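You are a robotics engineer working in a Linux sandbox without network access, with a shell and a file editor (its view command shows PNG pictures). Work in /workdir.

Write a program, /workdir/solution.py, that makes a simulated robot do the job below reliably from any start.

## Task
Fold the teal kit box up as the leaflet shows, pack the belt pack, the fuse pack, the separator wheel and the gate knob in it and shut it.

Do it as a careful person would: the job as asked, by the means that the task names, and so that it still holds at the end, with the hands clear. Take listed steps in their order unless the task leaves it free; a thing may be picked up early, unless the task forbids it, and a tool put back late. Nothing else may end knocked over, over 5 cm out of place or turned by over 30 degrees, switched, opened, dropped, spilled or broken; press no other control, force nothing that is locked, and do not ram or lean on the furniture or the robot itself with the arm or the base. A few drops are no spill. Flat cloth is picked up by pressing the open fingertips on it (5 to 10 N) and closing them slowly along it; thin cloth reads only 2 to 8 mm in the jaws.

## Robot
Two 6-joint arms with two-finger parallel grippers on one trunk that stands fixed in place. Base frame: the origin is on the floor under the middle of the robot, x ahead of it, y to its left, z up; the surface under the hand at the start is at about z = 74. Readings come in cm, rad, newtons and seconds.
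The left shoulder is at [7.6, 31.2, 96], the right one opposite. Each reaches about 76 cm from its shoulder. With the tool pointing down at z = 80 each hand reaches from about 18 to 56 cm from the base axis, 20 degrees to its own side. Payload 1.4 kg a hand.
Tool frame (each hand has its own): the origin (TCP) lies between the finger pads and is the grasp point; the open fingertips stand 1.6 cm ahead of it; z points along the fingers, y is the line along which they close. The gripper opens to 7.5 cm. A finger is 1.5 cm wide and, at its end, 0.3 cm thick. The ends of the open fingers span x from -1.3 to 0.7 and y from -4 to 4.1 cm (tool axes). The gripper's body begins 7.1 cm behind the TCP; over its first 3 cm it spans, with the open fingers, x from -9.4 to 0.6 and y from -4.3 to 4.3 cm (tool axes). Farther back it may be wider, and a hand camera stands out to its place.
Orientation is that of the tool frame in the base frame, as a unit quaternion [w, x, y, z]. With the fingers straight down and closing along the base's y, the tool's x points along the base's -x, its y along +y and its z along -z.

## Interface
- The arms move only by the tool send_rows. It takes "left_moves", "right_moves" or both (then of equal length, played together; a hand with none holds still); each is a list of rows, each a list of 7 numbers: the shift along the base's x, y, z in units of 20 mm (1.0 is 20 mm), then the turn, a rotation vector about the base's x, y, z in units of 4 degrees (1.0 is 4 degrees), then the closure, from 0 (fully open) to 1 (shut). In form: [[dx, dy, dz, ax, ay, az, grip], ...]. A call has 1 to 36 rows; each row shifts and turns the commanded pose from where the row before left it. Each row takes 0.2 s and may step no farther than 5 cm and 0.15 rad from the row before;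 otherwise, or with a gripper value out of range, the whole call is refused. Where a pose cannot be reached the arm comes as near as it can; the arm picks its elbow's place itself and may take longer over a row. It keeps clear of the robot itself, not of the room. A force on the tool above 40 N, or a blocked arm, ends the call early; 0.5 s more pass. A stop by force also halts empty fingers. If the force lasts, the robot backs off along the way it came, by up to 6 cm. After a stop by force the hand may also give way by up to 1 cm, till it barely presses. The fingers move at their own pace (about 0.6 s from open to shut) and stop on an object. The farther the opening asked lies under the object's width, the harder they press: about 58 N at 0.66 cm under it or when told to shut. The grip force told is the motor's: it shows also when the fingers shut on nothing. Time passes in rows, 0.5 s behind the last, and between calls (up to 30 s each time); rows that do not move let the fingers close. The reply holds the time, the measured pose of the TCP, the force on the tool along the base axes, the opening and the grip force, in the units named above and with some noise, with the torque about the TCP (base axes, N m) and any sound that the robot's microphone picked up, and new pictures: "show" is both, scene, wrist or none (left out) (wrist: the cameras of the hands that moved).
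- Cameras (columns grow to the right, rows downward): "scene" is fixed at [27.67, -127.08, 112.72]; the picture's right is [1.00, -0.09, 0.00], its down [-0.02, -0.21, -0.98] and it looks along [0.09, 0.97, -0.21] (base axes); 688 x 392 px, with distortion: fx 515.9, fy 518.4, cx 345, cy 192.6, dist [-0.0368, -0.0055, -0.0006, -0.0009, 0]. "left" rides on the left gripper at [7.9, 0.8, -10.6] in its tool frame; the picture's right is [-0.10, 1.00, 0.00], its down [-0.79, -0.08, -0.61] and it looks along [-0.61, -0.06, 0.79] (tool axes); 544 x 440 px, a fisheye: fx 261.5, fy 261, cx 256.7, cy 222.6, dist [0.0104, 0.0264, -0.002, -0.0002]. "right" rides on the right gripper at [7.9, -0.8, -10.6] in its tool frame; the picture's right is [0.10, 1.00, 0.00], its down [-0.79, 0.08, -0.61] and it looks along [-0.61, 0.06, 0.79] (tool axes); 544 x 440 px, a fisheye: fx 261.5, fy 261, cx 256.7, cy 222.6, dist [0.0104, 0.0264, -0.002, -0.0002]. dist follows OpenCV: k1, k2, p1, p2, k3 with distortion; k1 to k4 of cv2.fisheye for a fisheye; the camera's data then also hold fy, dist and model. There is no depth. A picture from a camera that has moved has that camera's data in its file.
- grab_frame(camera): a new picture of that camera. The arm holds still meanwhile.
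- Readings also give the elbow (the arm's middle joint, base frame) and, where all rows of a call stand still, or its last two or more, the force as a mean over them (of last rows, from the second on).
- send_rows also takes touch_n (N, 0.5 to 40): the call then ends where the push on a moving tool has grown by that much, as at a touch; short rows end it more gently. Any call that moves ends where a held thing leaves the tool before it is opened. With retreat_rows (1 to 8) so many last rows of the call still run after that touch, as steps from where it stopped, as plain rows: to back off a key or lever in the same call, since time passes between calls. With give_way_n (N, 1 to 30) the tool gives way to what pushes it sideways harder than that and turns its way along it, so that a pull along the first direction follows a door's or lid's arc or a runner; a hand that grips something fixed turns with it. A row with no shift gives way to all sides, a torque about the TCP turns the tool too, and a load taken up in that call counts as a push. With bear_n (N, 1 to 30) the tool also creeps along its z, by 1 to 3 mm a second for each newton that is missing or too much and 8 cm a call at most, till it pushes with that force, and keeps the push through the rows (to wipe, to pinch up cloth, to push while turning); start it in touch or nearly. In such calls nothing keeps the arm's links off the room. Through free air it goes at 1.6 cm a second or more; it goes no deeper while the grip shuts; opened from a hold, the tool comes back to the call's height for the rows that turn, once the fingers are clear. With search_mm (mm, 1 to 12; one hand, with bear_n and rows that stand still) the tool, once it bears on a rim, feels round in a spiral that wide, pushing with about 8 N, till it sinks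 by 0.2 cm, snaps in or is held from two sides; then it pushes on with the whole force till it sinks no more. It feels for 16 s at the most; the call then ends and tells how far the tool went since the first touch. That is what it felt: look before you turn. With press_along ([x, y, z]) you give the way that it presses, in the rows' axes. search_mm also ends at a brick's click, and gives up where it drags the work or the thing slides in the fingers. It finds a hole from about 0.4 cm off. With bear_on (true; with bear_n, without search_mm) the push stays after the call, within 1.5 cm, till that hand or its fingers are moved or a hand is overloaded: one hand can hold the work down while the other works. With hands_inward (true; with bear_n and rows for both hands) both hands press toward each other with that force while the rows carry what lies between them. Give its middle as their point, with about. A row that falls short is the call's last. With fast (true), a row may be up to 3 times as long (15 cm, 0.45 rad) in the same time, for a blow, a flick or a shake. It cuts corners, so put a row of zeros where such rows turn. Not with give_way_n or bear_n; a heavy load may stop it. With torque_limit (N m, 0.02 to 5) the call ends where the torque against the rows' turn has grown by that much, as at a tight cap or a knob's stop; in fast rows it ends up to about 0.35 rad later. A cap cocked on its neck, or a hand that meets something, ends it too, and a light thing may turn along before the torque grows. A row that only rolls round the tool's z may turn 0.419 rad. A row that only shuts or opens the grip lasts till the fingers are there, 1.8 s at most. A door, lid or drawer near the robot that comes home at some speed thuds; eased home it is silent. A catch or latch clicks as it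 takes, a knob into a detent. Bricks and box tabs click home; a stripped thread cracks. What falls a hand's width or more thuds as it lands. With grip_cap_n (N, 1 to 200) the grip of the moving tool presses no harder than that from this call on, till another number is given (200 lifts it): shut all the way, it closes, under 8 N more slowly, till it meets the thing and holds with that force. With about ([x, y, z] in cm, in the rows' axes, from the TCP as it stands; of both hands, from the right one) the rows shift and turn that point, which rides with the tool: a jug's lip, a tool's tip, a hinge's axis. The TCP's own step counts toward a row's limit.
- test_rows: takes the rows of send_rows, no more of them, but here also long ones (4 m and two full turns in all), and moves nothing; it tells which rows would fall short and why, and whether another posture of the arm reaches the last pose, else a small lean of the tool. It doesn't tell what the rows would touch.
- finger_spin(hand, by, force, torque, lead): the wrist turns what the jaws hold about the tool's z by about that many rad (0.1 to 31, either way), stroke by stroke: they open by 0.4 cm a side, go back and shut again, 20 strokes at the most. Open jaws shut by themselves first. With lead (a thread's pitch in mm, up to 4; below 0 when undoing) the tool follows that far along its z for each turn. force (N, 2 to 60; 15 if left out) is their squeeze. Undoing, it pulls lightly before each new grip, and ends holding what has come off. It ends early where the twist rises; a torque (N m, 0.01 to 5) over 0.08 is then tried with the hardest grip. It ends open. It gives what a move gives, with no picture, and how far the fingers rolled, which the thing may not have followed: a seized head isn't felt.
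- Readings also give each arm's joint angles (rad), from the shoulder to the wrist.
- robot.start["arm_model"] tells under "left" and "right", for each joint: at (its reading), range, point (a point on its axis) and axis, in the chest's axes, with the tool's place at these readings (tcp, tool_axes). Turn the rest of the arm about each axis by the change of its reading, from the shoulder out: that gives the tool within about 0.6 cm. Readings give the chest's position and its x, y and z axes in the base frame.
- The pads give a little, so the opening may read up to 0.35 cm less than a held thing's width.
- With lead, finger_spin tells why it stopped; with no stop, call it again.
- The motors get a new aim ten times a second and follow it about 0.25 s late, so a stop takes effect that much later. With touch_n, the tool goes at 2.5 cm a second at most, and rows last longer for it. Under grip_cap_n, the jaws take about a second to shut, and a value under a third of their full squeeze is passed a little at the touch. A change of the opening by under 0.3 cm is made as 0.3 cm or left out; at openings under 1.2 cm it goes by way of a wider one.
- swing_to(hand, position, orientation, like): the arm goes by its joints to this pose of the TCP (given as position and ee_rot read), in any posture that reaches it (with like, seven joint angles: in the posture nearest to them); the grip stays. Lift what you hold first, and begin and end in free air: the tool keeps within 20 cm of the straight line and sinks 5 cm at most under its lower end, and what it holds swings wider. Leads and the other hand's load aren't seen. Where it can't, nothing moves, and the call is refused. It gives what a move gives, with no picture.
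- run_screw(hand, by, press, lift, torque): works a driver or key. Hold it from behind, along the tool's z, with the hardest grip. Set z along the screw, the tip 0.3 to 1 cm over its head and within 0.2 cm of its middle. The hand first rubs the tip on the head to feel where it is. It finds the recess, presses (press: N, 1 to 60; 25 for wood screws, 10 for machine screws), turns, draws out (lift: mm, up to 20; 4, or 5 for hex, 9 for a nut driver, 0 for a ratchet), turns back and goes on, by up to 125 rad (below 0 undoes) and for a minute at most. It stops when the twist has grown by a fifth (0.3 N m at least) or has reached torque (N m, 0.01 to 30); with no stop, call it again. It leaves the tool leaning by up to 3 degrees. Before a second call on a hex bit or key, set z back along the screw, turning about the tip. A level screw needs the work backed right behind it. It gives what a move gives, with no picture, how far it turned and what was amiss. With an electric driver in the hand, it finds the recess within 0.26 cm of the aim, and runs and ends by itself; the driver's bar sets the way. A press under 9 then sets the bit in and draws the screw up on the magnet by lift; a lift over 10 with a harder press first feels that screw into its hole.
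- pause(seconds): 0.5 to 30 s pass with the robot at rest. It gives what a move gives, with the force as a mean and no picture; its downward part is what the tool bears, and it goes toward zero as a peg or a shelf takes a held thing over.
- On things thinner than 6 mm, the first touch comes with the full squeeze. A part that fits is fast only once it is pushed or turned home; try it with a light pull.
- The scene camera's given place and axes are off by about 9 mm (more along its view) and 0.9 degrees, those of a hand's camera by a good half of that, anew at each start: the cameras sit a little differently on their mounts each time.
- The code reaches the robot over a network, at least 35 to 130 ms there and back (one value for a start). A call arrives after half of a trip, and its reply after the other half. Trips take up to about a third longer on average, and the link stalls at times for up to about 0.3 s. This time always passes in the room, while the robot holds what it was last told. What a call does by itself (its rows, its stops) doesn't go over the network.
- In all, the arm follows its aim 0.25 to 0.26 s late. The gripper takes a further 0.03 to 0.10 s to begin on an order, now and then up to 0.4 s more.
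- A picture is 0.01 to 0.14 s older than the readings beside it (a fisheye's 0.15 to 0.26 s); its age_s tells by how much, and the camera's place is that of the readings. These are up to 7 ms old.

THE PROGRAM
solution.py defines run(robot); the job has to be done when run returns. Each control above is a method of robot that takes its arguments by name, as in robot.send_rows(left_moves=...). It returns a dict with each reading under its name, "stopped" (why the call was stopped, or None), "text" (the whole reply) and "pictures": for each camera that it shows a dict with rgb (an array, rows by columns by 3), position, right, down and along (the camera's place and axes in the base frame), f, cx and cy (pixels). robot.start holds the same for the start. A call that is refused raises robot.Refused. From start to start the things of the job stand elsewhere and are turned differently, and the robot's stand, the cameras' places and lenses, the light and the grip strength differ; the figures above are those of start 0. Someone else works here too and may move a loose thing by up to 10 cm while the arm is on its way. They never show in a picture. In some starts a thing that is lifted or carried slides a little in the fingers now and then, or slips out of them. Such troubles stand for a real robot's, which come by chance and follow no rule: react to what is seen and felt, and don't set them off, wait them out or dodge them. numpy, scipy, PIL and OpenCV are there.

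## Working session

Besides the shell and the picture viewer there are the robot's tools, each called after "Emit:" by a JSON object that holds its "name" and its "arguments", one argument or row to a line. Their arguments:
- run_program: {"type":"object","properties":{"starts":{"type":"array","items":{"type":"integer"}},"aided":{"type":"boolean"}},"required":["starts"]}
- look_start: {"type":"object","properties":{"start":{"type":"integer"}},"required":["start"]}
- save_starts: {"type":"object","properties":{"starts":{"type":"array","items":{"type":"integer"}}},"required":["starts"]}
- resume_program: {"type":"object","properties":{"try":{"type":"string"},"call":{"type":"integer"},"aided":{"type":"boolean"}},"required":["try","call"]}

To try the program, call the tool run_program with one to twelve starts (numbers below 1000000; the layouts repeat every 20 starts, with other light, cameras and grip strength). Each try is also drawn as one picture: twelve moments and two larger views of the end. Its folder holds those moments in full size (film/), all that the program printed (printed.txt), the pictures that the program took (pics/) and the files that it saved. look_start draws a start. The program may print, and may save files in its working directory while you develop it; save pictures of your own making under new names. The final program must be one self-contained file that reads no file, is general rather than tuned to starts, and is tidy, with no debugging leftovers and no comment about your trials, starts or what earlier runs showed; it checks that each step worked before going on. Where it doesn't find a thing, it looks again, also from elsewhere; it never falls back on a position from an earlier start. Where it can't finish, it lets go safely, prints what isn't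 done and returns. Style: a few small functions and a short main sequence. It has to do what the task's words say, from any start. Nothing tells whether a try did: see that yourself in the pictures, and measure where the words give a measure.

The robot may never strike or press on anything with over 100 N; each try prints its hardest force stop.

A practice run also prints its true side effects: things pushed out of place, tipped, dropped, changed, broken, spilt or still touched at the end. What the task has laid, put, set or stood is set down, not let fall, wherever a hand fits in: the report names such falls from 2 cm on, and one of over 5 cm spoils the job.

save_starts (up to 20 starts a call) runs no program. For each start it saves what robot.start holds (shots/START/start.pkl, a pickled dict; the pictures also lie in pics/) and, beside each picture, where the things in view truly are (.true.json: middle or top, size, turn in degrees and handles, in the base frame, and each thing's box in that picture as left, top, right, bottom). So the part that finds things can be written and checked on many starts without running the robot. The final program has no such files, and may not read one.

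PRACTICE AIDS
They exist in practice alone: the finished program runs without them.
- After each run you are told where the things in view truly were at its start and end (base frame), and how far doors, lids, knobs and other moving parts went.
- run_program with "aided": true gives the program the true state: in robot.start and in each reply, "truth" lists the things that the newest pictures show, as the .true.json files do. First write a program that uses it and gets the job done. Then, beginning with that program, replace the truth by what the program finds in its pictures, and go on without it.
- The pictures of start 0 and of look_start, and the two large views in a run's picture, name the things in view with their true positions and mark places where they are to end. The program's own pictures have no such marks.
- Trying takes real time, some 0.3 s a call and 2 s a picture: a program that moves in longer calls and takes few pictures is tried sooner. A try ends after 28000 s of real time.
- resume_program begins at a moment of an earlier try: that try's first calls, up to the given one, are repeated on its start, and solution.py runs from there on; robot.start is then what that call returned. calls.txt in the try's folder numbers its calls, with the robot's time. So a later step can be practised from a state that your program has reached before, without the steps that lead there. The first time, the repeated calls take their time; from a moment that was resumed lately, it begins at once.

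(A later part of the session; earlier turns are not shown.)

```bash
cd /workdir/dev; for f in dbg.py e22.py e23.py e24.py e26.py e27.py e29.py; do echo "#### $f"; cat $f; done
```

```text
#### dbg.py


# ---- development helpers
import pickle, time
np.set_printoptions(precision=2, suppress=True, linewidth=170)
TRUE_NAMES = {"front wall": "front", "wall top": "rim", "inner wall": "inner", "back wall": "back", "lid": "lid", "lid flap": "flap",
              "left side": "near side", "right side": "far side", "left lid wing": "near wing", "right lid wing": "far wing",
              "left front ear": "near front ear", "right front ear": "far front ear", "left back ear": "near back ear", "right back ear": "far back ear"}

def true_angles(truth):
    return {TRUE_NAMES[t["name"][13:]]: t["now"] for t in truth or [] if t["name"][13:] in TRUE_NAMES and "now" in t}

def true_box(truth):
    for t in truth or []:
        if t["name"] == "teal kit box":
            return t["centre"], t["yaw"], t.get("tilt")

def overlay(belief, view, x=None, scale=1):
    im = cv2.resize(view.picture["rgb"][..., ::-1], None, fx=scale, fy=scale, interpolation=cv2.INTER_CUBIC)
    x = belief.x if x is None else x
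    poses = panel_poses(belief.angles(x)); stack = np.array(list(poses.values()))[EDGE_PANEL]
    pts = np.einsum("nij,nj->ni", stack[:, :3, :3], EDGE_POINTS) + stack[:, :3, 3]
    C = inv(belief.camera(view, x)) @ belief.box(x)
    vis = first_hit(poses, inv(C)[:3, 3], pts) > 0.99
    for p, cut in zip(project(view.picture, apply(C, pts[vis])), EDGE_CUT[vis]):
        cv2.circle(im, tuple(np.int32((p + .5) * scale - .5)), 1, (0, 0, 255) if cut else (255, 0, 255), -1)
    return im

class Logged:
    """Records every call for offline study."""
    def __init__(self, robot):
        self._r, self.start, self.Refused = robot, robot.start, robot.Refused
        self.log = [("start", {}, robot.start)]
        self.angles, self.boxtrue, self.n = true_angles(robot.start.get("truth")), true_box(robot.start.get("truth")), 0
        self.marks = {}; self.n0 = 0
    def __getattr__(self, name):
        def call(**kw):
            r = getattr(self._r, name)(**kw)
            self.n += 1
            self.log.append((name, kw, r))
            if r.get("pictures"):
                self.fresh = true_angles(r.get("truth")); self.angles.update(self.fresh); self.boxtrue = true_box(r.get("truth")) or self.boxtrue
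            odd = [x for x in r.get("text", "").split("\n") if x and not x.startswith(("left_", "right_", "time_s", "chest", "left joints", "right joints", "taken", "stops so far"))]
            if odd or r.get("stopped"): print("   !", self.n + self.n0, [x[:150].replace("out of reach, approached as far as the arm can", "") for x in odd] or r.get("stopped"))
            return r
        return call

def note(rig, tag, hands=HANDS, cam=None, side=0, gap=7.5):
    R = rig.robot
    s = "%3d %-10s" % (R.n + getattr(R, "n0", 0), tag)
    for h in hands:
        P = TIP + [0, side * (rig.now[h + "_grip_width"] / 2 + .15), 0]
        aim, tip = apply(inv(rig.box) @ rig.goal[h], P), apply(inv(rig.box) @ rig.pose(h), P)
        s += " %s %s off %s tilt %s F %s" % (h[0], tip.round(1), (tip - aim).round(1), between(rig.goal[h], rig.pose(h))[3:5].round(), np.round(rig.box[:3, :3].T @ rig.now[h + "_force"]))
    if cam:
        for c in cam.split(): R.grab_frame(camera=c)
        s += " | " + " ".join("%s=%.0f" % ("".join(w[:2] for w in k.split()), v) for k, v in R.angles.items() if abs(v) > 0.5) + " " + str(R.boxtrue)
    print(s)

def short(k): return "".join(w[:2] for w in k.split())

def compare(rig, tag):
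    R = rig.robot; B = rig.belief; sd = dict(zip(CREASES, np.sqrt(np.diag(B.cov))[CREASE_PART])); A = B.angles()
    print("%3d %-10s t %.0f box %s true %s |" % (R.n + R.n0, tag, rig.now["time_s"], B.x[BOX_PART], R.boxtrue),
          " ".join("%s %.0f/%.0f~%.0f" % (short(k), R.angles.get(k, 0), A[k], sd[k]) for k in CREASES if abs(R.angles.get(k, 0)) > 1 or abs(A[k]) > 1))

def mark(rig, name):
    """Remembers the state for resume_program."""
    R = rig.robot
    n = R.n + getattr(R, "n0", 0)
    R.marks[name] = dict(n=n, x=rig.belief.x.tolist(), cov=rig.belief.cov.tolist(), aim={h: a.tolist() for h, a in rig.aim.items()}, grip={h: float(g) for h, g in rig.grip.items()}, goal={h: a.tolist() for h, a in rig.goal.items()}, push={h: a.tolist() for h, a in rig.push.items()},
                         angles=dict(R.angles), model={"arm_model": R.model["arm_model"], "chest position": R.model["chest position"]}, extra=getattr(rig, "extra", None))
    print("MARK", name, n)

def run(robot):
    R = Logged(robot)
    R.model = robot.start
    if STATE:
        R.model = STATE["model"]; R.start = dict(robot.start, **R.model); R.n0 = STATE["n"]; R.angles = dict(STATE["angles"])
    rig = Rig(R)
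    if STATE:
        rig.belief.x, rig.belief.cov = np.array(STATE["x"]), np.array(STATE["cov"])
        rig.aim, rig.grip, rig.extra = {h: np.array(a) for h, a in STATE["aim"].items()}, STATE["grip"], STATE["extra"]
        rig.goal = {h: np.array(STATE["goal"][h]) if "goal" in STATE else rig.belief.error(h, read_joints(rig.now, h)) @ rig.aim[h] for h in HANDS}
        if "push" in STATE: rig.push = {h: np.array(a) for h, a in STATE["push"].items()}
    try:
        main(rig)
    finally:
        pickle.dump(R.log, open("log.pkl", "wb")); pickle.dump(R.marks, open("marks.pkl", "wb"))

def sync(rig, hands=HANDS):
    """Development only: takes the crease angles from the truth."""
    rig.robot.grab_frame(camera="scene")
    views = [rig.view(h) for h in hands]
    for k, a in rig.robot.angles.items():
        rig.belief.expect(k, a, 1)
    rig.belief.loosen(0.3, 1)
    for v in views:
        rig.belief.see(v)
#### e22.py
EAR_YAWS = {"near front": -72, "far front": -88, "near back": 50, "far back": 70}
LID_HOLD, FRONT_HOLD = hand_at((0, 21, CARD), -20, (0, 15)), hand_at((0, -16, CARD), 20, (0, -15))

def fold_ear(rig, side, end):
    s, e = {"near": -1, "far": 1}[side], {"front": -1, "back": 1}[end]
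    hand, name = ("right" if e < 0 else "left"), f"{side} {end}"

    def at(angle, z=1.0, radius=4.6):
        beyond, inside = polar(radius, angle)
        lean = s * np.interp(angle, (30, 150), (6, -16)) - 4 * (s > 0 and e > 0), 18 * e
        return hand_at((s * (9.65 - inside), e * (7.8 + beyond), z), EAR_YAWS[name], lean)

    def push(angle):
        beyond, inside = polar(1.3, angle + 90)
        return np.array([-s * inside, e * beyond, 0])

    holder = LID_HOLD if e < 0 else FRONT_HOLD
    enter(rig, OTHER[hand], holder, SHUT); hold(rig, OTHER[hand], holder, 12)
    enter(rig, hand, at(-38), SHUT)
    angles = np.linspace(-38, 166, 13)
    for part in np.split(angles, [5, 7, 10]):
        rig.go(hand, *map(at, part), push=[push(a) * (a > 0) for a in part], speed=4)
        note(rig, "ear %.0f" % part[-1], [hand], cam=hand)
    rig.go(hand, *map(at, (145, 125, 105, 85, 65)), at(65, 7), speed=6)
    note(rig, "ear free", [hand], cam=hand)
    rig.belief.expect(name + " ear", 85, 8)
    park(rig, hand, OTHER[hand])


def main(rig):
    for end in "back", "front":
        fold_ear(rig, "near", end)
    sync(rig); mark(rig, "near")
    drag(rig, 37, -9, 0); sync(rig); compare(rig, "drag"); park(rig, "left", "right"); mark(rig, "drag")
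    for end in "back", "front":
        fold_ear(rig, "far", end)
    sync(rig); mark(rig, "ears")
#### e23.py
def roll_way(front):
    """(pose, push, grip) for the shut fingers pushing the front flap up, over and down."""
    def at(x, z, lean, outer=0.7):
        gap = max(0, outer - x - 0.3) / np.cos(np.radians(lean))
        return finger_at(front.spot + x * front.out + z * Z, 0, (0, -lean), 1, gap), 1 - gap / 7.5
    def force(angle, n):
        x, z = polar(n, angle + 90)
        return x * front.out + z * Z
    L = front.length
    up = [(*at(*polar(L, a) - (-0.3, 1.8), 15), -3 * front.out) for a in (20, 35, 50, 65, 80, 90)]
    over = [(*at(*polar(4.3, a) + (0, 5.6), 15), force(a, 5)) for a in (105, 120, 135, 150, 165, 180)]
    down = [(*at(*polar(3.7, a) + (-0.68, 5.49) - polar(0.3, a + 90), np.interp(a, (195, 255), (15, 0)), np.interp(a, (195, 255), (0.5, 0.25))),
             -4 * Z * (a < 250)) for a in (195, 210, 225, 240, 255, 270)]
    return at, up, over, down


def play(rig, hand, way, speed):
    poses, grips, pushes = zip(*way)
    return rig.go(hand, *poses, grip=grips, push=pushes, speed=speed)



def nudge(rig, s):
    def at(out, z):
        return hand_at((s * (9.65 + out), -7, z), 90, (0, -25))
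    rig.go("right", at(3, 7.5), grip=SHUT, speed=10)
    rig.go("right", at(3, 3.5), at(1.2, 3.5), at(0.3, 3.5), push=[0 * X, 0 * X, -4 * s * X], speed=4)
    rig.now = rig.robot.pause(seconds=2)
    note(rig, "nudge", ["right"], cam="right")
    rig.go("right", at(0.8, 3.5), at(2, 3.5), at(2, 7.5), speed=3)
    note(rig, "nudged", ["right"], cam="right")


def main(rig):
    front = Flap("front", "right", (0, -8.17), (0, -1), 11.43, 12, hand_at((-1, 3.5, CARD), 0, (-12, 20)))
    enter(rig, "left", front.holder, SHUT); hold(rig, "left", front.holder, 22)
    enter(rig, "right", hand_at((11, -12, 8), 90, (0, -25)), SHUT)
    for s in 1, -1:
        nudge(rig, s)
    mark(rig, "nudged")
    rim = Flap("rim", "right", (0, -13.66), (0, -1), 5.94, 12, None)
    rig.go("right", hand_at((-5, -15, 8), 40, (0, -15)), rim.at(7, 7), grip=OPEN)
    print(lift_edge(rig, rim))
    note(rig, "ajar", ["right"], cam="right")
    mark(rig, "ajar")
    at, up, over, down = roll_way(front)
    rig.go("right", front.at(13, 6), speed=6)
    rig.go("right", at(13.5, 6, 15)[0], grip=SHUT, speed=6)
    rig.go("right", at(13, 0.2, 15)[0], speed=5)
    rig.go("right", at(11.3, 0.2, 15)[0], push=-3 * front.out, speed=3)
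    play(rig, "right", up[:4], 4)
    note(rig, "up2", ["right"], cam="left", side=1)
    play(rig, "right", up[4:], 4)
    note(rig, "up", ["right"], cam="right left", side=1); mark(rig, "up")
    play(rig, "right", over[:3], 3)
    note(rig, "over1", ["right"], cam="left", side=1)
    play(rig, "right", over[3:], 3)
    note(rig, "over2", ["right"], cam="right left", side=1); mark(rig, "over")
    play(rig, "right", down[:3], 2)
    note(rig, "down1", ["right"], cam="left", side=1)
    play(rig, "right", down[3:], 2)
    note(rig, "down2", ["right"], cam="right left scene", side=1); mark(rig, "down")
    print(rig.now["right_grip_width"], rig.now["right_finger_force"])
#### e24.py
def roll_way(front):
    """(pose, push, grip) for the shut fingers pushing the front flap up, over and down."""
    def at(x, z, lean, outer=0.7):
        gap = max(0, outer - x - 0.3) / np.cos(np.radians(lean))
        return finger_at(front.spot + x * front.out + z * Z, 0, (0, -lean), 1, gap), 1 - gap / 7.5
    def force(angle, n):
        x, z = polar(n, angle + 90)
        return x * front.out + z * Z
    L = front.length
    up = [(*at(*polar(L, a) - (-0.3, 1.8), 15), -3 * front.out) for a in (20, 35, 50, 65, 80, 90)]
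    over = [(*at(*polar(4.2, a) + (0, 5.6), 15, 2), force(a, 3)) for a in (105, 120, 135, 150, 165, 180)]
    down = [(*at(*polar(3.4, a) + (-0.68, 5.49) - polar(0.3, a + 90), np.interp(a, (195, 255), (15, 0)), np.interp(a, (195, 240), (1.5, 0.25))),
             -4 * Z * (a < 250)) for a in (195, 210, 225, 240, 255, 270)]
    return at, up, over, down


def play(rig, hand, way, speed):
    poses, grips, pushes = zip(*way)
    return rig.go(hand, *poses, grip=grips, push=pushes, speed=speed)



def nudge(rig, s):
    def at(out, z):
        return hand_at((s * (9.65 + out), -7, z), 90, (0, -25))
    rig.go("right", at(3, 7.5), grip=SHUT, speed=10)
    rig.go("right", at(3, 3.5), at(1.2, 3.5), at(0.3, 3.5), push=[0 * X, 0 * X, -4 * s * X], speed=4)
    rig.now = rig.robot.pause(seconds=2)
    note(rig, "nudge", ["right"], cam="right")
    rig.go("right", at(0.8, 3.5), at(2, 3.5), at(2, 7.5), speed=3)
    note(rig, "nudged", ["right"], cam="right")


def main(rig):
    front = Flap("front", "right", (0, -8.17), (0, -1), 11.43, 12, hand_at((-1, 3.5, CARD), 0, (-12, 20)))
    at, up, over, down = roll_way(front)
    play(rig, "right", over[:3], 3)
    note(rig, "over1", ["right"], cam="left", side=1)
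    play(rig, "right", over[3:], 3)
    note(rig, "over2", ["right"], cam="right left", side=1); mark(rig, "over")
    play(rig, "right", down[:3], 2)
    note(rig, "down1", ["right"], cam="left", side=1)
    play(rig, "right", down[3:], 2)
    note(rig, "down2", ["right"], cam="right left scene", side=1); mark(rig, "down")
    print(rig.now["right_grip_width"], rig.now["right_finger_force"])
#### e26.py
def roll_way(front):
    """(pose, push, grip) for the shut fingers pushing the front flap up, over and down."""
    def at(x, z, lean, outer=0.7):
        gap = max(0, outer - x - 0.3) / np.cos(np.radians(lean))
        return finger_at(front.spot + x * front.out + z * Z, 0, (0, -lean), 1, gap), 1 - gap / 7.5
    def force(angle, n):
        x, z = polar(n, angle + 90)
        return x * front.out + z * Z
    L = front.length
    up = [(*at(*polar(L, a) - (-0.3, 1.8), 15), -3 * front.out) for a in (20, 35, 50, 65, 80, 90)]
    over = [(*at(*polar(4.2, a) + (0, 5.6), 15, 2), force(a, 3)) for a in (105, 120, 135, 150, 165, 180)]
    down = [(*at(*polar(3.4, a) + (-0.68, 5.49) - polar(0.3, a + 90), np.interp(a, (195, 255), (15, 0)), np.interp(a, (195, 240), (1.5, 0.25))),
             -4 * Z * (a < 250)) for a in (195, 210, 225, 240, 255, 270)]
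    return at, up, over, down


def play(rig, hand, way, speed):
    poses, grips, pushes = zip(*way)
    return rig.go(hand, *poses, grip=grips, push=pushes, speed=speed)



def nudge(rig, s):
    def at(out, z):
        return hand_at((s * (9.65 + out), -7, z), 90, (0, -25))
    rig.go("right", at(3, 7.5), grip=SHUT, speed=10)
    rig.go("right", at(3, 3.5), at(1.2, 3.5), at(0.3, 3.5), push=[0 * X, 0 * X, -4 * s * X], speed=4)
    rig.now = rig.robot.pause(seconds=2)
    note(rig, "nudge", ["right"], cam="right")
    rig.go("right", at(0.8, 3.5), at(2, 3.5), at(2, 7.5), speed=3)
    note(rig, "nudged", ["right"], cam="right")


def main(rig):
    front = Flap("front", "right", (0, -8.17), (0, -1), 11.43, 12, hand_at((-1, 3.5, CARD), 0, (-12, 20)))
    at, up, over, down = roll_way(front)
    def pinch(gap, z, up=0):
        return hand_at((-0.8, -8.4 + gap / 2, z), 0, (-6, 0)), 1 - gap / 7.5, up * Z
    play(rig, "right", down[:3] + [pinch(3.3, 2), pinch(3.2, 1.3)], 2)
    note(rig, "low", ["right"], cam="left", side=1); mark(rig, "low")
    print(rig.now["right_grip_width"], rig.now["right_finger_force"])
    for gap, z in (2.6, 1.3), (2.2, 1.5), (1.8, 1.8), (1.4, 2.0), (0.9, 2.1), (0.5, 2.1):
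        play(rig, "right", [pinch(gap, z, 2)], 1)
        note(rig, "pinch", ["right"], cam="left", side=1)
        print(gap, rig.now["right_grip_width"], rig.now["right_finger_force"])
    mark(rig, "pinched")
    play(rig, "right", [pinch(0.5, 1.5, -5)], 1)
    note(rig, "push", ["right"], cam="left", side=1)
    play(rig, "right", [(pinch(1, 1.5)[0], 0.6, 0 * Z)] * 3 + [(pinch(1, 7.5)[0], 0.6, 0 * Z)], 5)
    note(rig, "free", ["right"], cam="left", side=1)
    park(rig, "right", "left"); sync(rig); mark(rig, "locked")
#### e27.py
def roll_way(front):
    """(pose, push, grip) for the shut fingers pushing the front flap up, over and down."""
    def at(x, z, lean, outer=0.7):
        gap = max(0, outer - x - 0.3) / np.cos(np.radians(lean))
        return finger_at(front.spot + x * front.out + z * Z, 0, (0, -lean), 1, gap), 1 - gap / 7.5
    def force(angle, n):
        x, z = polar(n, angle + 90)
        return x * front.out + z * Z
    L = front.length
    up = [(*at(*polar(L, a) - (-0.3, 1.8), 15), -3 * front.out) for a in (20, 35, 50, 65, 80, 90)]
    over = [(*at(*polar(4.2, a) + (0, 5.6), 15, 2), force(a, 3)) for a in (105, 120, 135, 150, 165, 180)]
    down = [(*at(*polar(3.4, a) + (-0.68, 5.49) - polar(0.3, a + 90), np.interp(a, (195, 255), (15, 0)), np.interp(a, (195, 240), (1.5, 0.25))),
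             -4 * Z * (a < 250)) for a in (195, 210, 225, 240, 255, 270)]
    return at, up, over, down


def play(rig, hand, way, speed):
    poses, grips, pushes = zip(*way)
    return rig.go(hand, *poses, grip=grips, push=pushes, speed=speed)



def nudge(rig, s):
    def at(out, z):
        return hand_at((s * (9.65 + out), -7, z), 90, (0, -25))
    rig.go("right", at(3, 7.5), grip=SHUT, speed=10)
    rig.go("right", at(3, 3.5), at(1.2, 3.5), at(0.3, 3.5), push=[0 * X, 0 * X, -4 * s * X], speed=4)
    rig.now = rig.robot.pause(seconds=2)
    note(rig, "nudge", ["right"], cam="right")
    rig.go("right", at(0.8, 3.5), at(2, 3.5), at(2, 7.5), speed=3)
    note(rig, "nudged", ["right"], cam="right")


def main(rig):
    front = Flap("front", "right", (0, -8.17), (0, -1), 11.43, 12, hand_at((-1, 3.5, CARD), 0, (-12, 20)))
    at, up, over, down = roll_way(front)
    def pinch(gap, z, up=0):
        return hand_at((-0.8, -8.4 + gap / 2, z), 0, (-6, 0)), 1 - gap / 7.5, up * Z
    for cap, z, push in (15, 1.8, 8), (15, 1.4, 12), (25, 1.2, 15), (35, 1.0, 20):
        rig.go("right", pinch(0.9, z)[0], grip=SHUT, push=-push * Z, speed=1, grip_cap_n=cap)
        note(rig, "push", ["right"], cam="left", side=1)
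        print(cap, rig.now["right_grip_width"], rig.now["right_finger_force"])
    mark(rig, "pushed")
    play(rig, "right", [pinch(0.9, 1.2)[:1] + (SHUT, 0 * Z)] + [(pinch(1, 1.2)[0], 0.6, 0 * Z)] * 3 + [(pinch(1, 7.5)[0], 0.6, 0 * Z)], 5)
    note(rig, "free", ["right"], cam="left", side=1)
    park(rig, "right", "left"); sync(rig); mark(rig, "locked")
#### e29.py
def main(rig):
    for u in -5, 5:
        pose = hand_at((u, -8.4, 5.8), 90, (0, 0))
        rig.go("right", shift(0, -4, 3) @ pose, shift(0, 0, 2) @ pose, grip=SHUT)
        rig.go("right", shift(0, 0, 0.5) @ pose, speed=3)
        for push in 4, 9, 15, 22:
            rig.go("right", shift(0, 0, -0.2) @ pose, push=-push * Z, speed=2)
            note(rig, "press", ["right"], cam="right")
        rig.go("right", shift(0, 0, 3) @ pose, speed=3)
        note(rig, "free", ["right"], cam="right")
    park(rig, "right"); sync(rig); mark(rig, "locked")
```

```bash
cd /workdir/dev; for f in e31.py e33.py e34.py e35.py mk.py dry.py film.py lib.py pr.sh; do echo "#### $f"; cat $f; done
```

```text
#### e31.py
def on_lid(back, lid, u, d, off=0):
    return apply(panel_poses({"back": back, "lid": lid})["lid"], (u, 13.66 + d, off))

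def main(rig):
    fold(rig, Flap("near wing","right",(-9.24,22.5),(-1,0),4.62,6,hand_at((1.5,27.5,CARD),-60,(10,30)), 18.5), 160)
    sync(rig); mark(rig, "near")
    fold(rig, Flap("flap","left",(0,28.96),(0,1),4.59,12,hand_at((0,18,CARD),0,(0,-25))), 165)
    sync(rig); mark(rig, "flap")
    drag(rig, 36.5, -4, 0); sync(rig); compare(rig, "drag"); park(rig, "left", "right"); mark(rig, "drag")
    rim = hand_at((3, -8.2, 5.8), 70, (0, -22))
    rig.go("right", shift(0, -6, 4) @ rim, shift(0, 0, 2) @ rim, grip=SHUT); hold(rig, "right", rim, 10)
    note(rig, "held", ["right"])
    def wing(b, up=0):
        return hand_at(on_lid(b, 0, -8.75, 8, 2.3) + up * Z, -90, (4, np.interp(b, (0, 85), (22, -8))))
    rig.go("left", wing(0, 8), wing(0, 3.5), grip=0.4)
    rig.go("left", wing(0), speed=4)
    rig.go("left", wing(0), grip=SHUT, grip_cap_n=6)
    note(rig, "pinched", ["left"], cam="left"); print(rig.now["left_grip_width"], rig.now["left_finger_force"])
    mark(rig, "pinched")
    for part in (10, 20, 30), (42, 55), (68, 80):
        rig.go("left", *map(wing, part), speed=4)
        note(rig, "up %d" % part[-1], ["left"], cam="right scene")
    rig.now = rig.robot.pause(seconds=3)
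    mark(rig, "up")
    rig.go("left", wing(68), wing(55), speed=4)
    rig.go("left", wing(55), grip=0.5, grip_cap_n=200)
    rig.go("left", shift(0, -3, 0) @ wing(55, 6), speed=5)
    note(rig, "free", ["left"], cam="left right scene"); mark(rig, "free")
#### e33.py
def on_lid(back, lid, u, d, off=0):
    return apply(panel_poses({"back": back, "lid": lid})["lid"], (u, 13.66 + d, off))

def behind(back, lid, out=0):
    a = max(back + lid, 72)
    v, z = on_lid(back, lid, 0, 15.3)[1:] - polar(np.interp(back, (17, 60), (3, 5.3)), a) + polar(0.4, a - 90) + (out, 0)
    return hand_at((0, v, z), 0, (-5, np.interp(back + lid, (70, 180), (30, 22))))

def main(rig):
    rig.belief.x[44] -= 0.3
    rim = hand_at((0, -8.0, 5.9), -55, (0, -27))
    rig.go("right", shift(0, -3, 4) @ inv(rig.box) @ rig.goal["right"], shift(0, -3, 4) @ rim, shift(0, 0, 2) @ rim, grip=SHUT); hold(rig, "right", rim, 12)
    note(rig, "held", ["right"], cam="right")
    rig.go("left", hand_at((-5, 22, 16), -40, (0, 20)), shift(0, 0, 10) @ behind(17, 0, 4), grip=SHUT)
    rig.go("left", behind(17, 0, 4), behind(17, 0), speed=5)
    for part in [(26, 0), (38, 2), (50, 5), (62, 9), (74, 16)], [(83, 27), (87, 40)], [(88, 52), (88, 62)]:
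        rig.go("left", *[behind(*p) for p in part], speed=4, push=-1.5 * Y)
        note(rig, "up %d %d" % part[-1], ["left"], cam="left scene")
    mark(rig, "over")
    for p in (88, 70), (88, 77), (88, 83), (90, 90):
        rig.go("left", behind(*p), speed=2, push=-2 * Z)
        note(rig, "down %d %d" % p, ["left"], cam="right left")
    for push in 5, 10:
        rig.go("left", behind(90, 90), speed=2, push=-push * Z)
        note(rig, "press", ["left"], cam="right left")
    mark(rig, "pressed")
    rig.go("left", shift(0, 0, 8) @ behind(90, 90), speed=2)
    note(rig, "free", ["left"], cam="right left scene")
    rig.now = rig.robot.pause(seconds=20)
    note(rig, "later", ["left"], cam="right left"); mark(rig, "free")
#### e34.py
def on_lid(back, lid, d, off=0):
    return apply(panel_poses({"back": back, "lid": lid})["lid"], (0, 13.66 + d, off))

def on_flap(back, lid, flap, d, off=0):
    return apply(panel_poses({"back": back, "lid": lid, "flap": flap})["flap"], (0, 28.96 + d, off))

def behind(back, lid, out=0):
    a = max(back + lid, 72)
    v, z = on_lid(back, lid, 15.3)[1:] - polar(np.interp(back, (17, 60), (3, 5.3)), a) + polar(0.4, a - 90) + (out, 0)
    return hand_at((0, v, z), 0, (-5, np.interp(back + lid, (70, 180), (30, 22))))

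def tuck(rig):
    def finger(v, z, lean=-28):
        return hand_at((0, v, z), 0, (0, lean))
    rig.go("right", shift(0, -3, 1.5) @ inv(rig.box) @ rig.goal["right"], finger(-13, 9), speed=6)
    rig.go("left", behind(90, 55), behind(90, 64), speed=3, push=-1 * Z)
    note(rig, "down", ["left"], cam="right left")
    p = on_flap(90, 62, 62, 2.8, -0.3)[1:]
    rig.go("right", finger(-13, 13.5), finger(*p + polar(2, 124)), speed=6)
    rig.go("right", finger(*p), speed=2)
    note(rig, "touch", ["right"], cam="right left")
    corner = hand_at((0, 8.3, 5.75), -90, (0, 30))
    rig.go("left", shift(0, 2, 2.5) @ behind(90, 64), shift(0, 2, 6) @ corner, shift(0, 0.5, 1.5) @ corner, speed=6)
    note(rig, "left off", ["right"], cam="right left")
    hold(rig, "left", corner, 12)
    note(rig, "corner", cam="right left"); mark(rig, "corner")
    rig.go("right", finger(-7.2, 10.3), finger(-6.7, 9), push=[1.5 * Y, 3.5 * Y], speed=2)
    note(rig, "in", cam="right left scene")
    rig.go("right", finger(-6.8, 7.5), finger(-7.0, 6.1), push=3.5 * Y - Z, speed=2)
    note(rig, "tucked", cam="right left scene"); mark(rig, "tucked")
    rig.go("right", finger(-8.5, 6.6), finger(-9, 11), speed=3)
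    note(rig, "let go", cam="right left")
    rig.go("right", finger(-5, 11, -20), finger(-5, 8, -20), speed=4)
    rig.go("right", finger(-5.3, 5.7, -20), push=-4 * Z, speed=2)
    note(rig, "pressed", cam="right left")
    rig.go("right", finger(-5.3, 11, -20), speed=3)
    note(rig, "free r", cam="right left")
    rig.go("left", shift(0, 2, 4) @ corner, speed=3)
    note(rig, "free", cam="right left scene")
    park(rig, "left", "right")
    rig.now = rig.robot.pause(seconds=20)
    note(rig, "later", cam="right left"); mark(rig, "shut")

def main(rig):
    fold(rig, Flap("flap","left",(0,28.96),(0,1),4.59,12,hand_at((0,18,CARD),0,(0,-25))), 110)
    sync(rig); mark(rig, "flap")
    drag(rig, 36.5, -4, 0); sync(rig); compare(rig, "drag"); park(rig, "left", "right"); mark(rig, "drag")
    rim = hand_at((0, -8.0, 5.9), -35, (0, -35))
    rig.go("right", shift(0, -3, 4) @ rim, shift(0, 0, 2) @ rim, grip=SHUT); hold(rig, "right", rim, 12)
    note(rig, "held", ["right"], cam="right")
    f = rig.belief.angles()["flap"]
    def pinch(back, d=2.2):
        return hand_at(on_flap(back, 0, f - 0.45 * back, d), 0, (0, 90 - f - 0.55 * back))
    rig.go("left", pinch(0, 10), pinch(0, 6), grip=0.5)
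    rig.go("left", pinch(0), speed=4)
    rig.go("left", pinch(0), grip=SHUT, grip_cap_n=12)
    note(rig, "pinched", ["left"], cam="left"); print(rig.now["left_grip_width"], rig.now["left_finger_force"])
    for part in (10, 20, 30), (43, 56):
        rig.go("left", *map(pinch, part), speed=4)
        note(rig, "up %d" % part[-1], ["left"], cam="right scene")
    rig.now = rig.robot.pause(seconds=3)
    rig.go("left", *map(pinch, (42, 28)), speed=4)
    rig.go("left", pinch(28), grip=0.5, grip_cap_n=200)
    rig.go("left", pinch(28, 7), speed=5)
    rig.go("left", shift(0, 0, 10) @ behind(17, 0, 5), grip=SHUT)
    note(rig, "free", ["left"], cam="left right scene"); mark(rig, "ajar")
    rig.go("left", behind(17, 0, 5), behind(17, 0), speed=5)
    for part in [(26, 0), (38, 2), (50, 5), (62, 9), (74, 16)], [(83, 27), (88, 40), (90, 48)]:
        rig.go("left", *[behind(*p) for p in part], speed=4, push=-1.5 * Y)
        note(rig, "up %d %d" % part[-1], ["left"], cam="right scene")
    mark(rig, "over")
    tuck(rig)
#### e35.py
def on_lid(back, lid, d, off=0):
    return apply(panel_poses({"back": back, "lid": lid})["lid"], (0, 13.66 + d, off))

def on_flap(back, lid, flap, d, off=0):
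    return apply(panel_poses({"back": back, "lid": lid, "flap": flap})["flap"], (0, 28.96 + d, off))

def behind(back, lid, out=0):
    a = max(back + lid, 72)
    v, z = on_lid(back, lid, 15.3)[1:] - polar(np.interp(back, (17, 60), (3, 5.3)), a) + polar(0.4, a - 90) + (out, 0)
    return hand_at((0, v, z), 0, (-5, np.interp(back + lid, (70, 180), (30, 22))))

def tuck(rig):
    def finger(v, z, lean=-28):
        return hand_at((0, v, z), 0, (0, lean))
    rig.go("right", shift(0, -3, 1.5) @ inv(rig.box) @ rig.goal["right"], finger(-13, 9), speed=6)
    rig.go("left", behind(90, 55), behind(90, 64), speed=3, push=-1 * Z)
    note(rig, "down", ["left"], cam="right left")
    p = on_flap(90, 62, 62, 2.8, -0.3)[1:]
    rig.go("right", finger(-13, 13.5), finger(*p + polar(2, 124)), speed=6)
    rig.go("right", finger(*p), speed=2)
    note(rig, "touch", ["right"], cam="right left")
    corner = hand_at((0, 9.8, -CARD), 0, (0, 8))
    rig.go("left", shift(0, 2, 2.5) @ behind(90, 64), shift(0, 2, 10) @ corner, shift(0, 0.7, 2) @ corner, speed=6)
    note(rig, "left off", ["right"], cam="right left")
    hold(rig, "left", corner, 12)
    note(rig, "corner", cam="right left"); mark(rig, "corner")
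    back = rig.tip("left")[1] - 9.5
    for v, z, f in (-7.2, 10.3, 1.5), (-6.9, 9.4, 2.5), (-6.7, 9, 3.5):
        rig.go("right", finger(v + back, z), push=f * Y, speed=2)
        note(rig, "in", cam="right left scene")
    rig.go("right", finger(-6.8 + back, 7.5), finger(-7.0 + back, 6.1), push=3.5 * Y - Z, speed=2)
    note(rig, "tucked", cam="right left scene"); mark(rig, "tucked")
    rig.go("right", finger(-8.5, 6.6), finger(-9, 11), speed=3)
    note(rig, "let go", cam="right left")
    rig.go("right", finger(-5, 11, -20), finger(-5, 8, -20), speed=4)
    rig.go("right", finger(-5.3, 5.7, -20), push=-4 * Z, speed=2)
    note(rig, "pressed", cam="right left")
    rig.go("right", finger(-5.3, 11, -20), speed=3)
    note(rig, "free r", cam="right left")
    rig.go("left", shift(0, 0, 0.5) @ corner, shift(0, 3, 2) @ corner, speed=3)
    note(rig, "free", cam="right left scene")
    park(rig, "left", "right")
    rig.now = rig.robot.pause(seconds=20)
    note(rig, "later", cam="right left"); mark(rig, "shut")

def main(rig):
    tuck(rig)
#### mk.py
#!/usr/bin/env python3
"""mk.py experiment.py [run mark]"""
import sys, glob, pickle, os, re
os.chdir('/workdir/dev')
from lg import rundir
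src=''.join(open(f).read() for f in sorted(glob.glob('p[0-8]_*.py')))+open('dbg.py').read()+'\n\n'+open(sys.argv[1]).read()
state=None
if len(sys.argv)>2:
    a=sys.argv[2].split(':'); d=rundir(a[0], int(a[1]) if len(a)>1 else None)
    state=pickle.load(open(d+'/marks.pkl','rb'))[sys.argv[3]]; print('resume',os.path.basename(d),state['n'])
src+='\nSTATE = '+repr(state).replace('np.float64','float')+'\n'
compile(src,'solution.py','exec')
open('/workdir/solution.py','w').write(src)
#### dry.py
#!/usr/bin/env python3
"""dry.py experiment.py [run mark]: plays an experiment on ideal arms and prints tight clearances."""
import sys, traceback
from lib import *
class DryRobot:
    def __init__(s): s.start=dict(S2); s.angles={}; s.n=0; s.n0=0; s.boxtrue=None
    def pause(s,seconds): return s.rig.now
    def grab_frame(s,camera): pass
class DryRig(Rig):
    verbose="-v" in sys.argv
    def look(s,*a,**k): return 100,100
    def set(s,h,pose,push,grip):
        q,_=s.belief.arms[h].solve(pose,read_joints(s.now,h)); s.now=dict(s.now)
        s.now[h+"_joint angles"]=np.insert(np.radians(q),2,0); s.now[h+"_position"]=pose[:3,3]
        s.now[h+"_ee_rot"]=np.roll(Rotation.from_matrix(pose[:3,:3]).as_quat(),1); s.now[h+"_force"]=-2*push; s.now[h+"_grip_width"]=7.5*(1-grip)
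        return q
    def send(s,rows,**o):
        w=dict(apart=(99,),plate=(99,),lim=(99,),low=(99,),card=(99,),elbow=(999,))
        n=len(next(iter(rows.values())))
        for i in range(n):
            for h in rows:
                s.aim[h],s.goal[h],s.push[h],s.grip[h]=rows[h][i]; s.set(h,*rows[h][i][1:])
            for kind,poses in (("pose",s.goal),("aim",s.aim)):
                Q={h:s.belief.arms[h].solve(poses[h],read_joints(s.now,h))[0] for h in HANDS}
                S={h:spheres(h,poses[h],7.5*(1-s.grip[h]),Q[h]) for h in HANDS}
                d,a,b=gap_between(S["left"],S["right"]); w["apart"]=min(w["apart"],(round(d,1),i,kind,int(a),int(b)))
                for h in rows:
                    w["plate"]=min(w["plate"],(round(plate_gap(S[h]),1),i,kind,h))
                    m=np.abs(Q[h][:,None]-ARMS[h].limits); w["lim"]=min(w["lim"],(round(m.min()),i,h,int(m.min(1).argmin())))
                    w["elbow"]=min(w["elbow"],(round(Q[h][2]),i,h))
                    if kind=="pose":
                        body=np.r_[S[h][:len(TOOLS)],S[h][-22:]]
                        w["low"]=min(w["low"],(round((body[:,2]-body[:,3]).min()-TABLE,1),i,h))
                        d,name=card_gap(S[h] if s.free else body,s.box,s.belief.angles()); w["card"]=min(w["card"],(round(d,1),i,h,name))
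        bad={k:tuple(float(x) if isinstance(x,np.floating) else x for x in v) for k,v in w.items() if v[0]<dict(apart=2.5,plate=1.8,lim=6,low=2.8,card=1,elbow=40)[k] or s.verbose}
        if bad:
            st=[f"{f.name}:{f.lineno}" for f in traceback.extract_stack() if f.filename=="<string>" and f.name not in("move","go","<genexpr>","<module>")]
            print(s.tag,">".join(st),"rows",n,bad)
        s.robot.n+=1
        return True
    def move(s,paths,speed=10,**k):
        s.free=speed>=8
        return Rig.move(s,paths,speed,**k)
def note(*a,**k): pass
def compare(rig,tag): pass
def mark(rig,tag): rig.tag="after "+tag
def sync(*a,**k): pass
args=[a for a in sys.argv[1:] if a[0]!="-"]
exec(open(args[0]).read())
R=DryRobot(); rig=R.rig=DryRig(R); rig.tag="start"; rig.belief.x[BOX_PART]=37.5,-11.5,0
if len(args)>1:
    a=args[1].split(':'); M=pickle.load(open(rundir(a[0], int(a[1]) if len(a)>1 else None)+'/marks.pkl','rb'))[args[2]]
    rig.belief.x[44:]=M["x"][44:]; rig.extra=M.get("extra")
    for h in HANDS:
        rig.goal[h]=rig.aim[h]=np.array(M["goal"][h]); rig.grip[h]=M["grip"][h]
        rig.now=dict(rig.now); rig.now[h+"_joint angles"]=np.insert(np.radians(margin(h,rig.goal[h])[1]),2,0); rig.set(h,rig.goal[h],np.zeros(3),rig.grip[h])
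main(rig); print("calls",R.n)
#### film.py
from lib import *
import sys
# film.py run first last [cams]
n,a,b=map(int,sys.argv[1:4]); cams=sys.argv[4].split(',') if len(sys.argv)>4 else ['left','right','scene']
L=load(n, int(os.environ['S']) if 'S' in os.environ else None)
d=rundir(n, int(os.environ['S']) if 'S' in os.environ else None)
M=pickle.load(open(d+'/marks.pkl','rb'))
n0=int(os.environ.get('N0',0))
ims=[];lab=[]
for i,(nm,k,r) in enumerate(L):
    for c,p in r.get('pictures',{}).items():
        if i==0 or not a<=i+n0<=b or c not in cams: continue
        im=p['rgb'][...,::-1]
        if c=='scene': im=cv2.resize(im[120:330,230:490],None,fx=2.09,fy=2.09,interpolation=cv2.INTER_CUBIC)
        ims.append(im); lab.append(f"{i+n0} {c}")
k=len(ims); cols=3 if k<=6 else 4
mont(ims[:12],cols,'/tmp/a.png',1.0 if k<=6 else 0.75,0.8,lab); print(lab)
#### lib.py
import glob, os
os.chdir('/workdir/dev')
exec(''.join(open(f).read() for f in sorted(glob.glob('p[0-8]_*.py')))+open('dbg.py').read())
from lg import *
from mont import mont
def start(s): return pickle.load(open(f'/workdir/shots/{s}/start.pkl','rb'))
def truth(s):
    import json
    d={}
    for c in ['scene','left','right']:
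        for t in json.load(open(f'/workdir/shots/{s}/pics/000_{c}.true.json'))['things']:
            d[t['name']]=t
    return d
def camera_of(pic): return frame(pic["position"], [pic[a] for a in ("right", "down", "along")])
S2=start(2); ARMS={h:Arm(S2,h) for h in HANDS}
def margin(h,pose):
    a=ARMS[h]; best=-99
    az=np.degrees(np.arctan2(pose[1,3]-a.points[0][1],pose[0,3]-6))*a.axes[0][2]
    yaw=np.degrees(np.arctan2(-pose[1,0],-pose[0,0]))
    q0=np.array([az,40,60,60,90,np.clip((az*a.axes[0][2]-yaw)*-a.axes[5][2],-110,110)])
    q,m=a.solve(pose,q0)
    if m>.05: return -m,q
    return np.abs(q[:,None]-a.limits).min(),q
def belief_at(n,name,s=None):
    M=pickle.load(open(rundir(n,s)+'/marks.pkl','rb'))[name]
    B=Belief(M['model']); B.x=np.array(M['x']); B.cov=np.array(M['cov']); return B
def views_of(L):
    out=[]
    for i,(name,kw,r) in enumerate(L):
        if 'left_position' in r: now=r
        for h in HANDS:
            if h in r.get('pictures',{}) and name!='start':
                v=View(h,r['pictures'][h],now); v.i=i; v.truth=r.get('truth'); v.now=now; out.append(v)
    return out

# ---- rough shape of an arm, as spheres (offline planning only)
def _toolspheres():
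    S=[]
    for x in (-8,-5.5,-3,-0.7):
        for y in (-2.9,0,2.9): S.append((x,y,-8.6,1.7))
    for x in (-6,-2.5):
        for y in (-3.5,0,3.5): S.append((x,y,-11,2))
    S+= [(-4.3,0,-14,3.2),(2.5,0,-10,1.8),(5,0,-10.5,2),(8.3,0,-11,2.8)]
    return np.array(S,float)
TOOLS=_toolspheres()
def spheres(h,pose,gap=7.5,q=None):
    if q is None: m,q=margin(h,pose)
    tool,P,A=ARMS[h].chain(q)
    S=[np.c_[apply(pose,TOOLS[:,:3]),TOOLS[:,3]]]
    F=[(x,s*(gap/2+0.15+0.07*(1.6-z)),z,0.3+0.07*(1.6-z)) for s in (-1,1) for z in (1.3,0,-1.5,-3,-4.5,-6) for x in np.arange(0.3,-1.3-(1.6-z)*0.93,-1.2)]
    F=np.array(F); S.append(np.c_[apply(pose,F[:,:3]),F[:,3]])
    c=P[5]-pose[:3,2]*3.6; out=unit(P[4]-c)
    S.append([[*(c+out*k),3.3] for k in (0,3.5,7)])
    S.append([[*P[3],3.6],[*(P[3]+out*4),3.2]])
    S.append([[*((P[3]+c)/2+out*5.5),3.2]])
    S.append([[*(P[2]+(P[3]-P[2])*t),4.3] for t in np.linspace(0,0.9,8)])
    S.append([[*(P[1]+(P[2]-P[1])*t),4.5] for t in np.linspace(0,1,8)])
    return np.vstack(S)
def gap_between(a,b):
    d=np.linalg.norm(a[:,None,:3]-b[None,:,:3],axis=-1)-a[:,None,3]-b[None,:,3]
    i,j=np.unravel_index(d.argmin(),d.shape); return d.min(),i,j
def plate_gap(a):
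    a=a[:-8]; d=np.c_[np.maximum(a[:,0]-17,0),np.maximum(np.maximum(80-a[:,2],a[:,2]-86),0)]
    return (np.linalg.norm(d,axis=1)-a[:,3]).min()
def check(B,left=None,right=None,gl=0,gr=7.5):
    out=[];S={}
    for h,p,g in (("left",left,gl),("right",right,gr)):
        if p is None: continue
        m,q=margin(h,B@p); S[h]=spheres(h,B@p,g,q)
        out.append("%s lim %.0f elbow %.0f plate %.1f low %.1f"%(h[0],m,q[2],plate_gap(S[h]),(S[h][:len(TOOLS),2]-S[h][:len(TOOLS),3]).min()-TABLE))
    if len(S)==2: out.append("apart %.1f (%d,%d)"%gap_between(S["left"],S["right"]))
    return " | ".join(out)
def card_gap(S, box, angles):
    best=(99,None)
    for name,pose in panel_poses(angles).items():
        p=apply(inv(box@pose),S[:,:3]); c=np.array(PANELS[name][3]); n=unit((np.roll(c,-1,0)-c)[:,::-1]*[1,-1])
        out=np.maximum((p[:,:2]@n.T-(c*n).sum(1)).max(1),0)
        d=(np.hypot(out,p[:,2])-S[:,3]-CARD).min()
        if d<best[0] and abs((box@pose)[2,2])<0.99: best=(d,name)
    return best
#### pr.sh
#!/bin/bash
sed -E 's/(fr|ri|nefrea|in|fabaea|nesi|fafrea|fasi|nebaea)=(88|89|90|91|87) //g' $(ls -d /workdir/runs/$(printf %03d $1)_*${2:+start$2})/printed.txt | cut -c1-260
```

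View /workdir/start0/pics/000_scene.png

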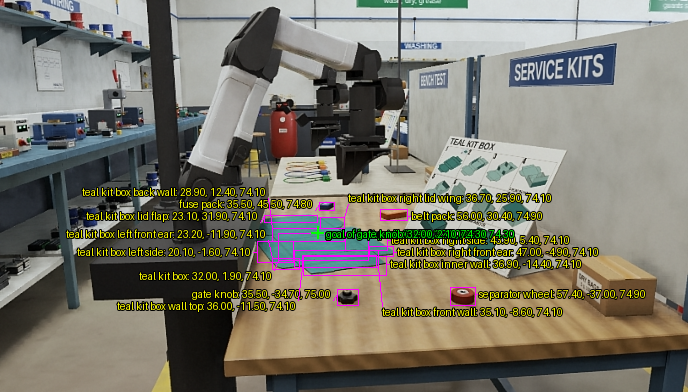

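```bash
cd /workdir/dev; ./pr.sh 49; ./pr.sh 48 | tail -30; N0=480 python3 film.py 49 486 506 right,scene
```

```text
482 down       l [-0.3 -0.6 10.4] off [-0.3  0.   0.2] tilt [-1.  0.] F [-3.  3.  1.] | ba=90 li=58 fawi=102 newi=96 fl=67 ([37.0, -6.1, 74.1], 2.0, 0)
486 touch      r [-0.1 -7.6 11.7] off [-0.1  0.3  0.3] tilt [ 0. -0.] F [-0. -1.  2.] | ba=90 li=58 fawi=102 newi=96 fl=77 ([37.0, -6.0, 74.1], 2.0, 0)
489 left off   r [-0.1 -7.6 11.6] off [-0.1  0.2  0.2] tilt [ 0. -0.] F [-1. -2.  2.] | ba=90 li=59 fawi=102 newi=96 fl=76 ([37.0, -6.0, 74.1], 2.0, 0)
494 corner     l [-0.1 10.2 -0.6] off [-0.1  0.4 -0.2] tilt [ 0. -1.] F [ 3. -1. 13.] r [-0.1 -7.6 11.6] off [-0.1  0.3  0.2] tilt [ 0. -0.] F [-0. -1.  3.] | ba=90 li=59 fawi=102 newi=96 fl=76 ([37.0, -6.0, 74.1], 2.0, 0)
MARK corner 496
497 in         l [-0.1 10.2 -0.6] off [-0.1  0.4 -0.2] tilt [ 0. -1.] F [ 2. -1. 13.] r [-0.1 -6.2 10.7] off [-0.1  0.4  0.4] tilt [ 1. -0.] F [-0. -2.  2.] | ba=90 li=61 fawi=102 newi=96 fl=86 ([37.0, -4.7, 74.1], 2.0, 0)
501 in         l [-0.1 10.2 -0.6] off [-0.1  0.4 -0.2] tilt [ 0. -1.] F [ 2.  0. 13.] r [ 0.1 -5.5  9.8] off [0.1 0.7 0.4] tilt [ 1. -0.] F [ 0. -1.  2.] | ba=55 li=35 fawi=102 newi=96 fl=86 ([36.0, -9.5, 74.1], -4.0, 0)
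505 in         l [-0.1 10.2 -0.6] off [-0.1  0.4 -0.2] tilt [ 0. -1.] F [ 2.  0. 12.] r [ 0.2 -5.   9.6] off [0.2 1.  0.6] tilt [ 2. -1.] F [-1. -0.  2.] | ba=55 li=35 fawi=102 newi=96 fl=86 ([36.0, -9.5, 74.1], -4.0, 0)
509 tucked     l [-0.1 10.2 -0.6] off [-0.1  0.4 -0.2] tilt [ 0. -1.] F [ 1. -1. 12.] r [ 0.1 -5.3  6.7] off [0.1 1.  0.6] tilt [ 3. -0.] F [2. 0. 2.] | ba=55 li=35 fawi=102 newi=96 fl=86 ([36.0, -9.5, 74.1], -4.0, 0)
MARK tucked 512
513 let go     l [-0.1 10.2 -0.6] off [-0.1  0.4 -0.2] tilt [ 0. -1.] F [ 1. -0. 12.] r [ 0.1 -8.5 10.9] off [ 0.1  0.5 -0.1] tilt [ 1. -0.] F [-0.  1. -3.] | ba=55 li=35 fawi=102 newi=96 fl=86 ([36.0, -9.5, 74.1], -4.0, 0)
517 pressed    l [-0.1 10.2 -0.6] off [-0.1  0.4 -0.2] tilt [ 0. -1.] F [-1. -1. 13.] r [ 0.1 -5.3  5.7] off [ 0.1 -0.  -0. ] tilt [-1. -1.] F [-1. -1.  2.] | ba=55 li=35 fawi=102 newi=96 fl=86 ([36.0, -9.5, 74.1], -4.0, 0)
520 free r     l [-0.1 10.2 -0.6] off [-0.1  0.4 -0.2] tilt [ 0. -1.] F [ 2. -0. 12.] r [ 0.1 -5.2 10.7] off [ 0.1  0.1 -0.3] tilt [-0. -1.] F [-0.  1. -2.] | ba=55 li=35 fawi=102 newi=96 fl=68 ([36.0, -9.5, 74.1], -4.0, 0)
523 free       l [-0.  12.8  1.5] off [-0.   0.  -0.4] tilt [-0. -0.] F [ 4. -2. -2.] r [ 0.  -5.2 10.7] off [ 0.   0.1 -0.3] tilt [-1. -1.] F [-1. -0. -1.] | ba=48 li=33 fawi=102 newi=96 fl=68 ([36.0, -9.6, 74.1], -4.0, 0)
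529 later      l [-3.1 31.6  9.7] off [-0.3  0.1 -0.2] tilt [-0.  0.] F [ 1. -1. -1.] r [ -4.7 -20.    9.9] off [-0.2  0.4  0. ] tilt [1. 0.] F [ 1.  1. -0.] | ba=48 li=33 fawi=102 newi=96 fl=68 ([36.0, -9.6, 74.1], -4.0, 0)
MARK shut 531
430 flap       t 857 box [41.03 -9.79  0.74] true ([40.3, -10.4, 74.2], 2.0, 0) | fr 90/90~1 ri 90/90~1 in 90/90~1 fl 68/75~1 nesi 89/90~0 newi 96/96~1 nefrea 90/90~1 nebaea 87/87~1 fasi 89/90~1 fawi 103/105~1 fafrea 90/90~1 fabaea 89/89~1
MARK flap 435
   drag [38.21 -5.63 -0.03]
   drag [36.87 -3.93  0.06]
448 drag       t 881 box [37.91 -5.45  1.86] true ([36.7, -5.4, 74.1], 3.0, 0) | fr 90/89~1 ri 90/89~1 in 90/90~1 ba -0/-2~1 fl 67/67~1 nesi 89/91~0 newi 96/96~1 nefrea 90/90~1 nebaea 87/87~1 fasi 89/91~0 fawi 103/103~1 fafrea 90/90~1 fabaea 89/89~1
MARK drag 450
454 held       r [-0.1 -8.   5.6] off [-0.1  0.  -0.1] tilt [-1. -0.] F [ 3. -3. 13.] | fawi=103 newi=96 fl=67 ([36.7, -5.4, 74.1], 3.0, 0)
458 pinched    l [-0.1 30.2  2. ] off [-0.1  0.3 -0. ] tilt [ 1. -0.] F [-2.  2.  2.] | fawi=103 newi=96 fl=68 ([36.8, -5.5, 74.1], 3.0, 0)
0.26 13.8
460 up 30      l [ 0.1 26.7 12.3] off [ 0.1  0.3 -0.3] tilt [ 0. -1.] F [-0.  2. -2.] | li=13 fawi=103 newi=96 fl=53 ([36.8, -5.4, 74.3], 2.0, 1)
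463 up 56      l [ 0.  19.7 19.5] off [0.  0.2 0.1] tilt [-0. -1.] F [-3.  4. -2.] | li=13 fawi=103 newi=96 fl=39 ([36.8, -5.4, 74.3], 2.0, 1)
470 free       l [-0.4 32.6 13.1] off [-0.4  0.1  0. ] tilt [1. 2.] F [-1.  0.  2.] | li=-1 fawi=103 newi=96 fl=59 ([36.7, -5.3, 74.1], 3.0, 0)
MARK ajar 473
475 up 74 16   l [-0.1  9.7 15.6] off [-0.1 -0.4  0.3] tilt [-2. -1.] F [-4.  4.  0.] | li=13 fawi=103 newi=96 fl=67 ([36.9, -5.6, 74.1], 2.0, 0)
478 up 90 48   l [-0.3  0.8 12.7] off [-0.3 -0.2  0.2] tilt [-2.  0.] F [-4.  6.  1.] | ba=90 li=44 fawi=102 newi=96 fl=67 ([36.9, -5.6, 74.1], 2.0, 0)
MARK over 480
482 down       l [-0.3 -0.6 10.4] off [-0.3  0.1  0.2] tilt [-1.  0.] F [-3.  4.  2.] | ba=90 li=57 fawi=102 newi=96 fl=67 ([37.0, -6.1, 74.1], 2.0, 0)
486 touch      r [-0.2 -7.6 11.6] off [-0.2  0.2  0.3] tilt [ 0. -0.] F [-0. -2.  4.] | ba=90 li=58 fawi=102 newi=96 fl=77 ([37.0, -6.0, 74.1], 2.0, 0)
489 left off   r [-0.1 -7.6 11.6] off [-0.1  0.3  0.2] tilt [ 0. -0.] F [-1. -1.  2.] | ba=90 li=59 fawi=102 newi=96 fl=77 ([37.0, -6.0, 74.1], 2.0, 0)
496 corner     l [-2.2 11.9  3.4] off [-2.2  3.6 -2.2] tilt [9. 5.] F [1. 1. 2.] r [-0.1 -7.6 11.6] off [-0.1  0.3  0.2] tilt [ 0. -0.] F [-1. -2.  2.] | ba=90 li=59 fawi=102 newi=96 fl=77 ([37.0, -5.9, 74.1], 2.0, 0)
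MARK corner 498
499 in         l [-2.2 12.   3.4] off [-2.2  3.7 -2.2] tilt [9. 5.] F [-1.  0.  2.] r [ 0.  -5.7  9.6] off [0.  1.  0.6] tilt [ 2. -0.] F [ 0. -1.  2.] | ba=89 li=66 fawi=102 newi=96 fl=78 ([37.0, -3.4, 74.1], 2.0, 0)
503 tucked     l [-2.2 12.   3.3] off [-2.2  3.7 -2.2] tilt [9. 5.] F [-0. -0.  2.] r [ 0.1 -5.9  6.8] off [0.1 1.1 0.7] tilt [ 2. -0.] F [-1. -0.  3.] | ba=89 li=76 fawi=102 newi=96 fl=79 ([37.0, -3.1, 74.1], 2.0, 0)
MARK tucked 506
507 let go     l [-2.3 12.3  3.3] off [-2.3  4.  -2.3] tilt [10.  5.] F [-1.  1.  4.] r [ 0.  -8.4 10.9] off [ 0.   0.6 -0.1] tilt [ 1. -0.] F [ 1.  1. -2.] | ba=87 li=43 fawi=102 newi=96 fl=68 ([37.0, -3.0, 74.1], 2.0, 0)
511 pressed    l [-2.3 12.3  3.3] off [-2.3  4.  -2.3] tilt [10.  5.] F [-1.  1.  3.] r [ 0.  -5.3  5.7] off [0. 0. 0.] tilt [-1. -1.] F [-3. -1.  6.] | ba=86 li=43 fawi=102 newi=96 fl=68 ([37.0, -3.1, 74.1], 2.0, 0)
514 free r     l [-2.3 12.3  3.3] off [-2.3  4.  -2.3] tilt [10.  5.] F [0. 0. 1.] r [ 0.2 -5.2 10.8] off [ 0.2  0.1 -0.2] tilt [-0. -1.] F [-0. -0. -2.] | ba=76 li=47 fawi=102 newi=96 fl=68 ([37.0, -4.1, 74.1], 2.0, 0)
517 free       l [ 0.  10.3  9.5] off [ 0.   0.  -0.2] tilt [0. 1.] F [-0. -1. -3.] r [ 0.  -5.2 10.9] off [ 0.   0.1 -0.1] tilt [-0. -1.] F [-1.  1. -2.] | ba=61 li=47 fawi=102 newi=96 fl=68 ([37.2, -5.5, 74.1], 2.0, 0)
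523 later      l [-3.  31.3  9.7] off [-0.1 -0.3 -0.2] tilt [-1.  0.] F [ 1.  0. -0.] r [ -4.8 -20.    9.9] off [-0.2  0.4  0. ] tilt [1. 1.] F [ 2.  1. -0.] | ba=49 li=40 fawi=102 newi=96 fl=68 ([37.2, -5.5, 74.1], 2.0, 0)
MARK shut 525
['487 right', '490 right', '495 right', '498 right', '500 scene', '502 right', '504 scene', '506 right']
```

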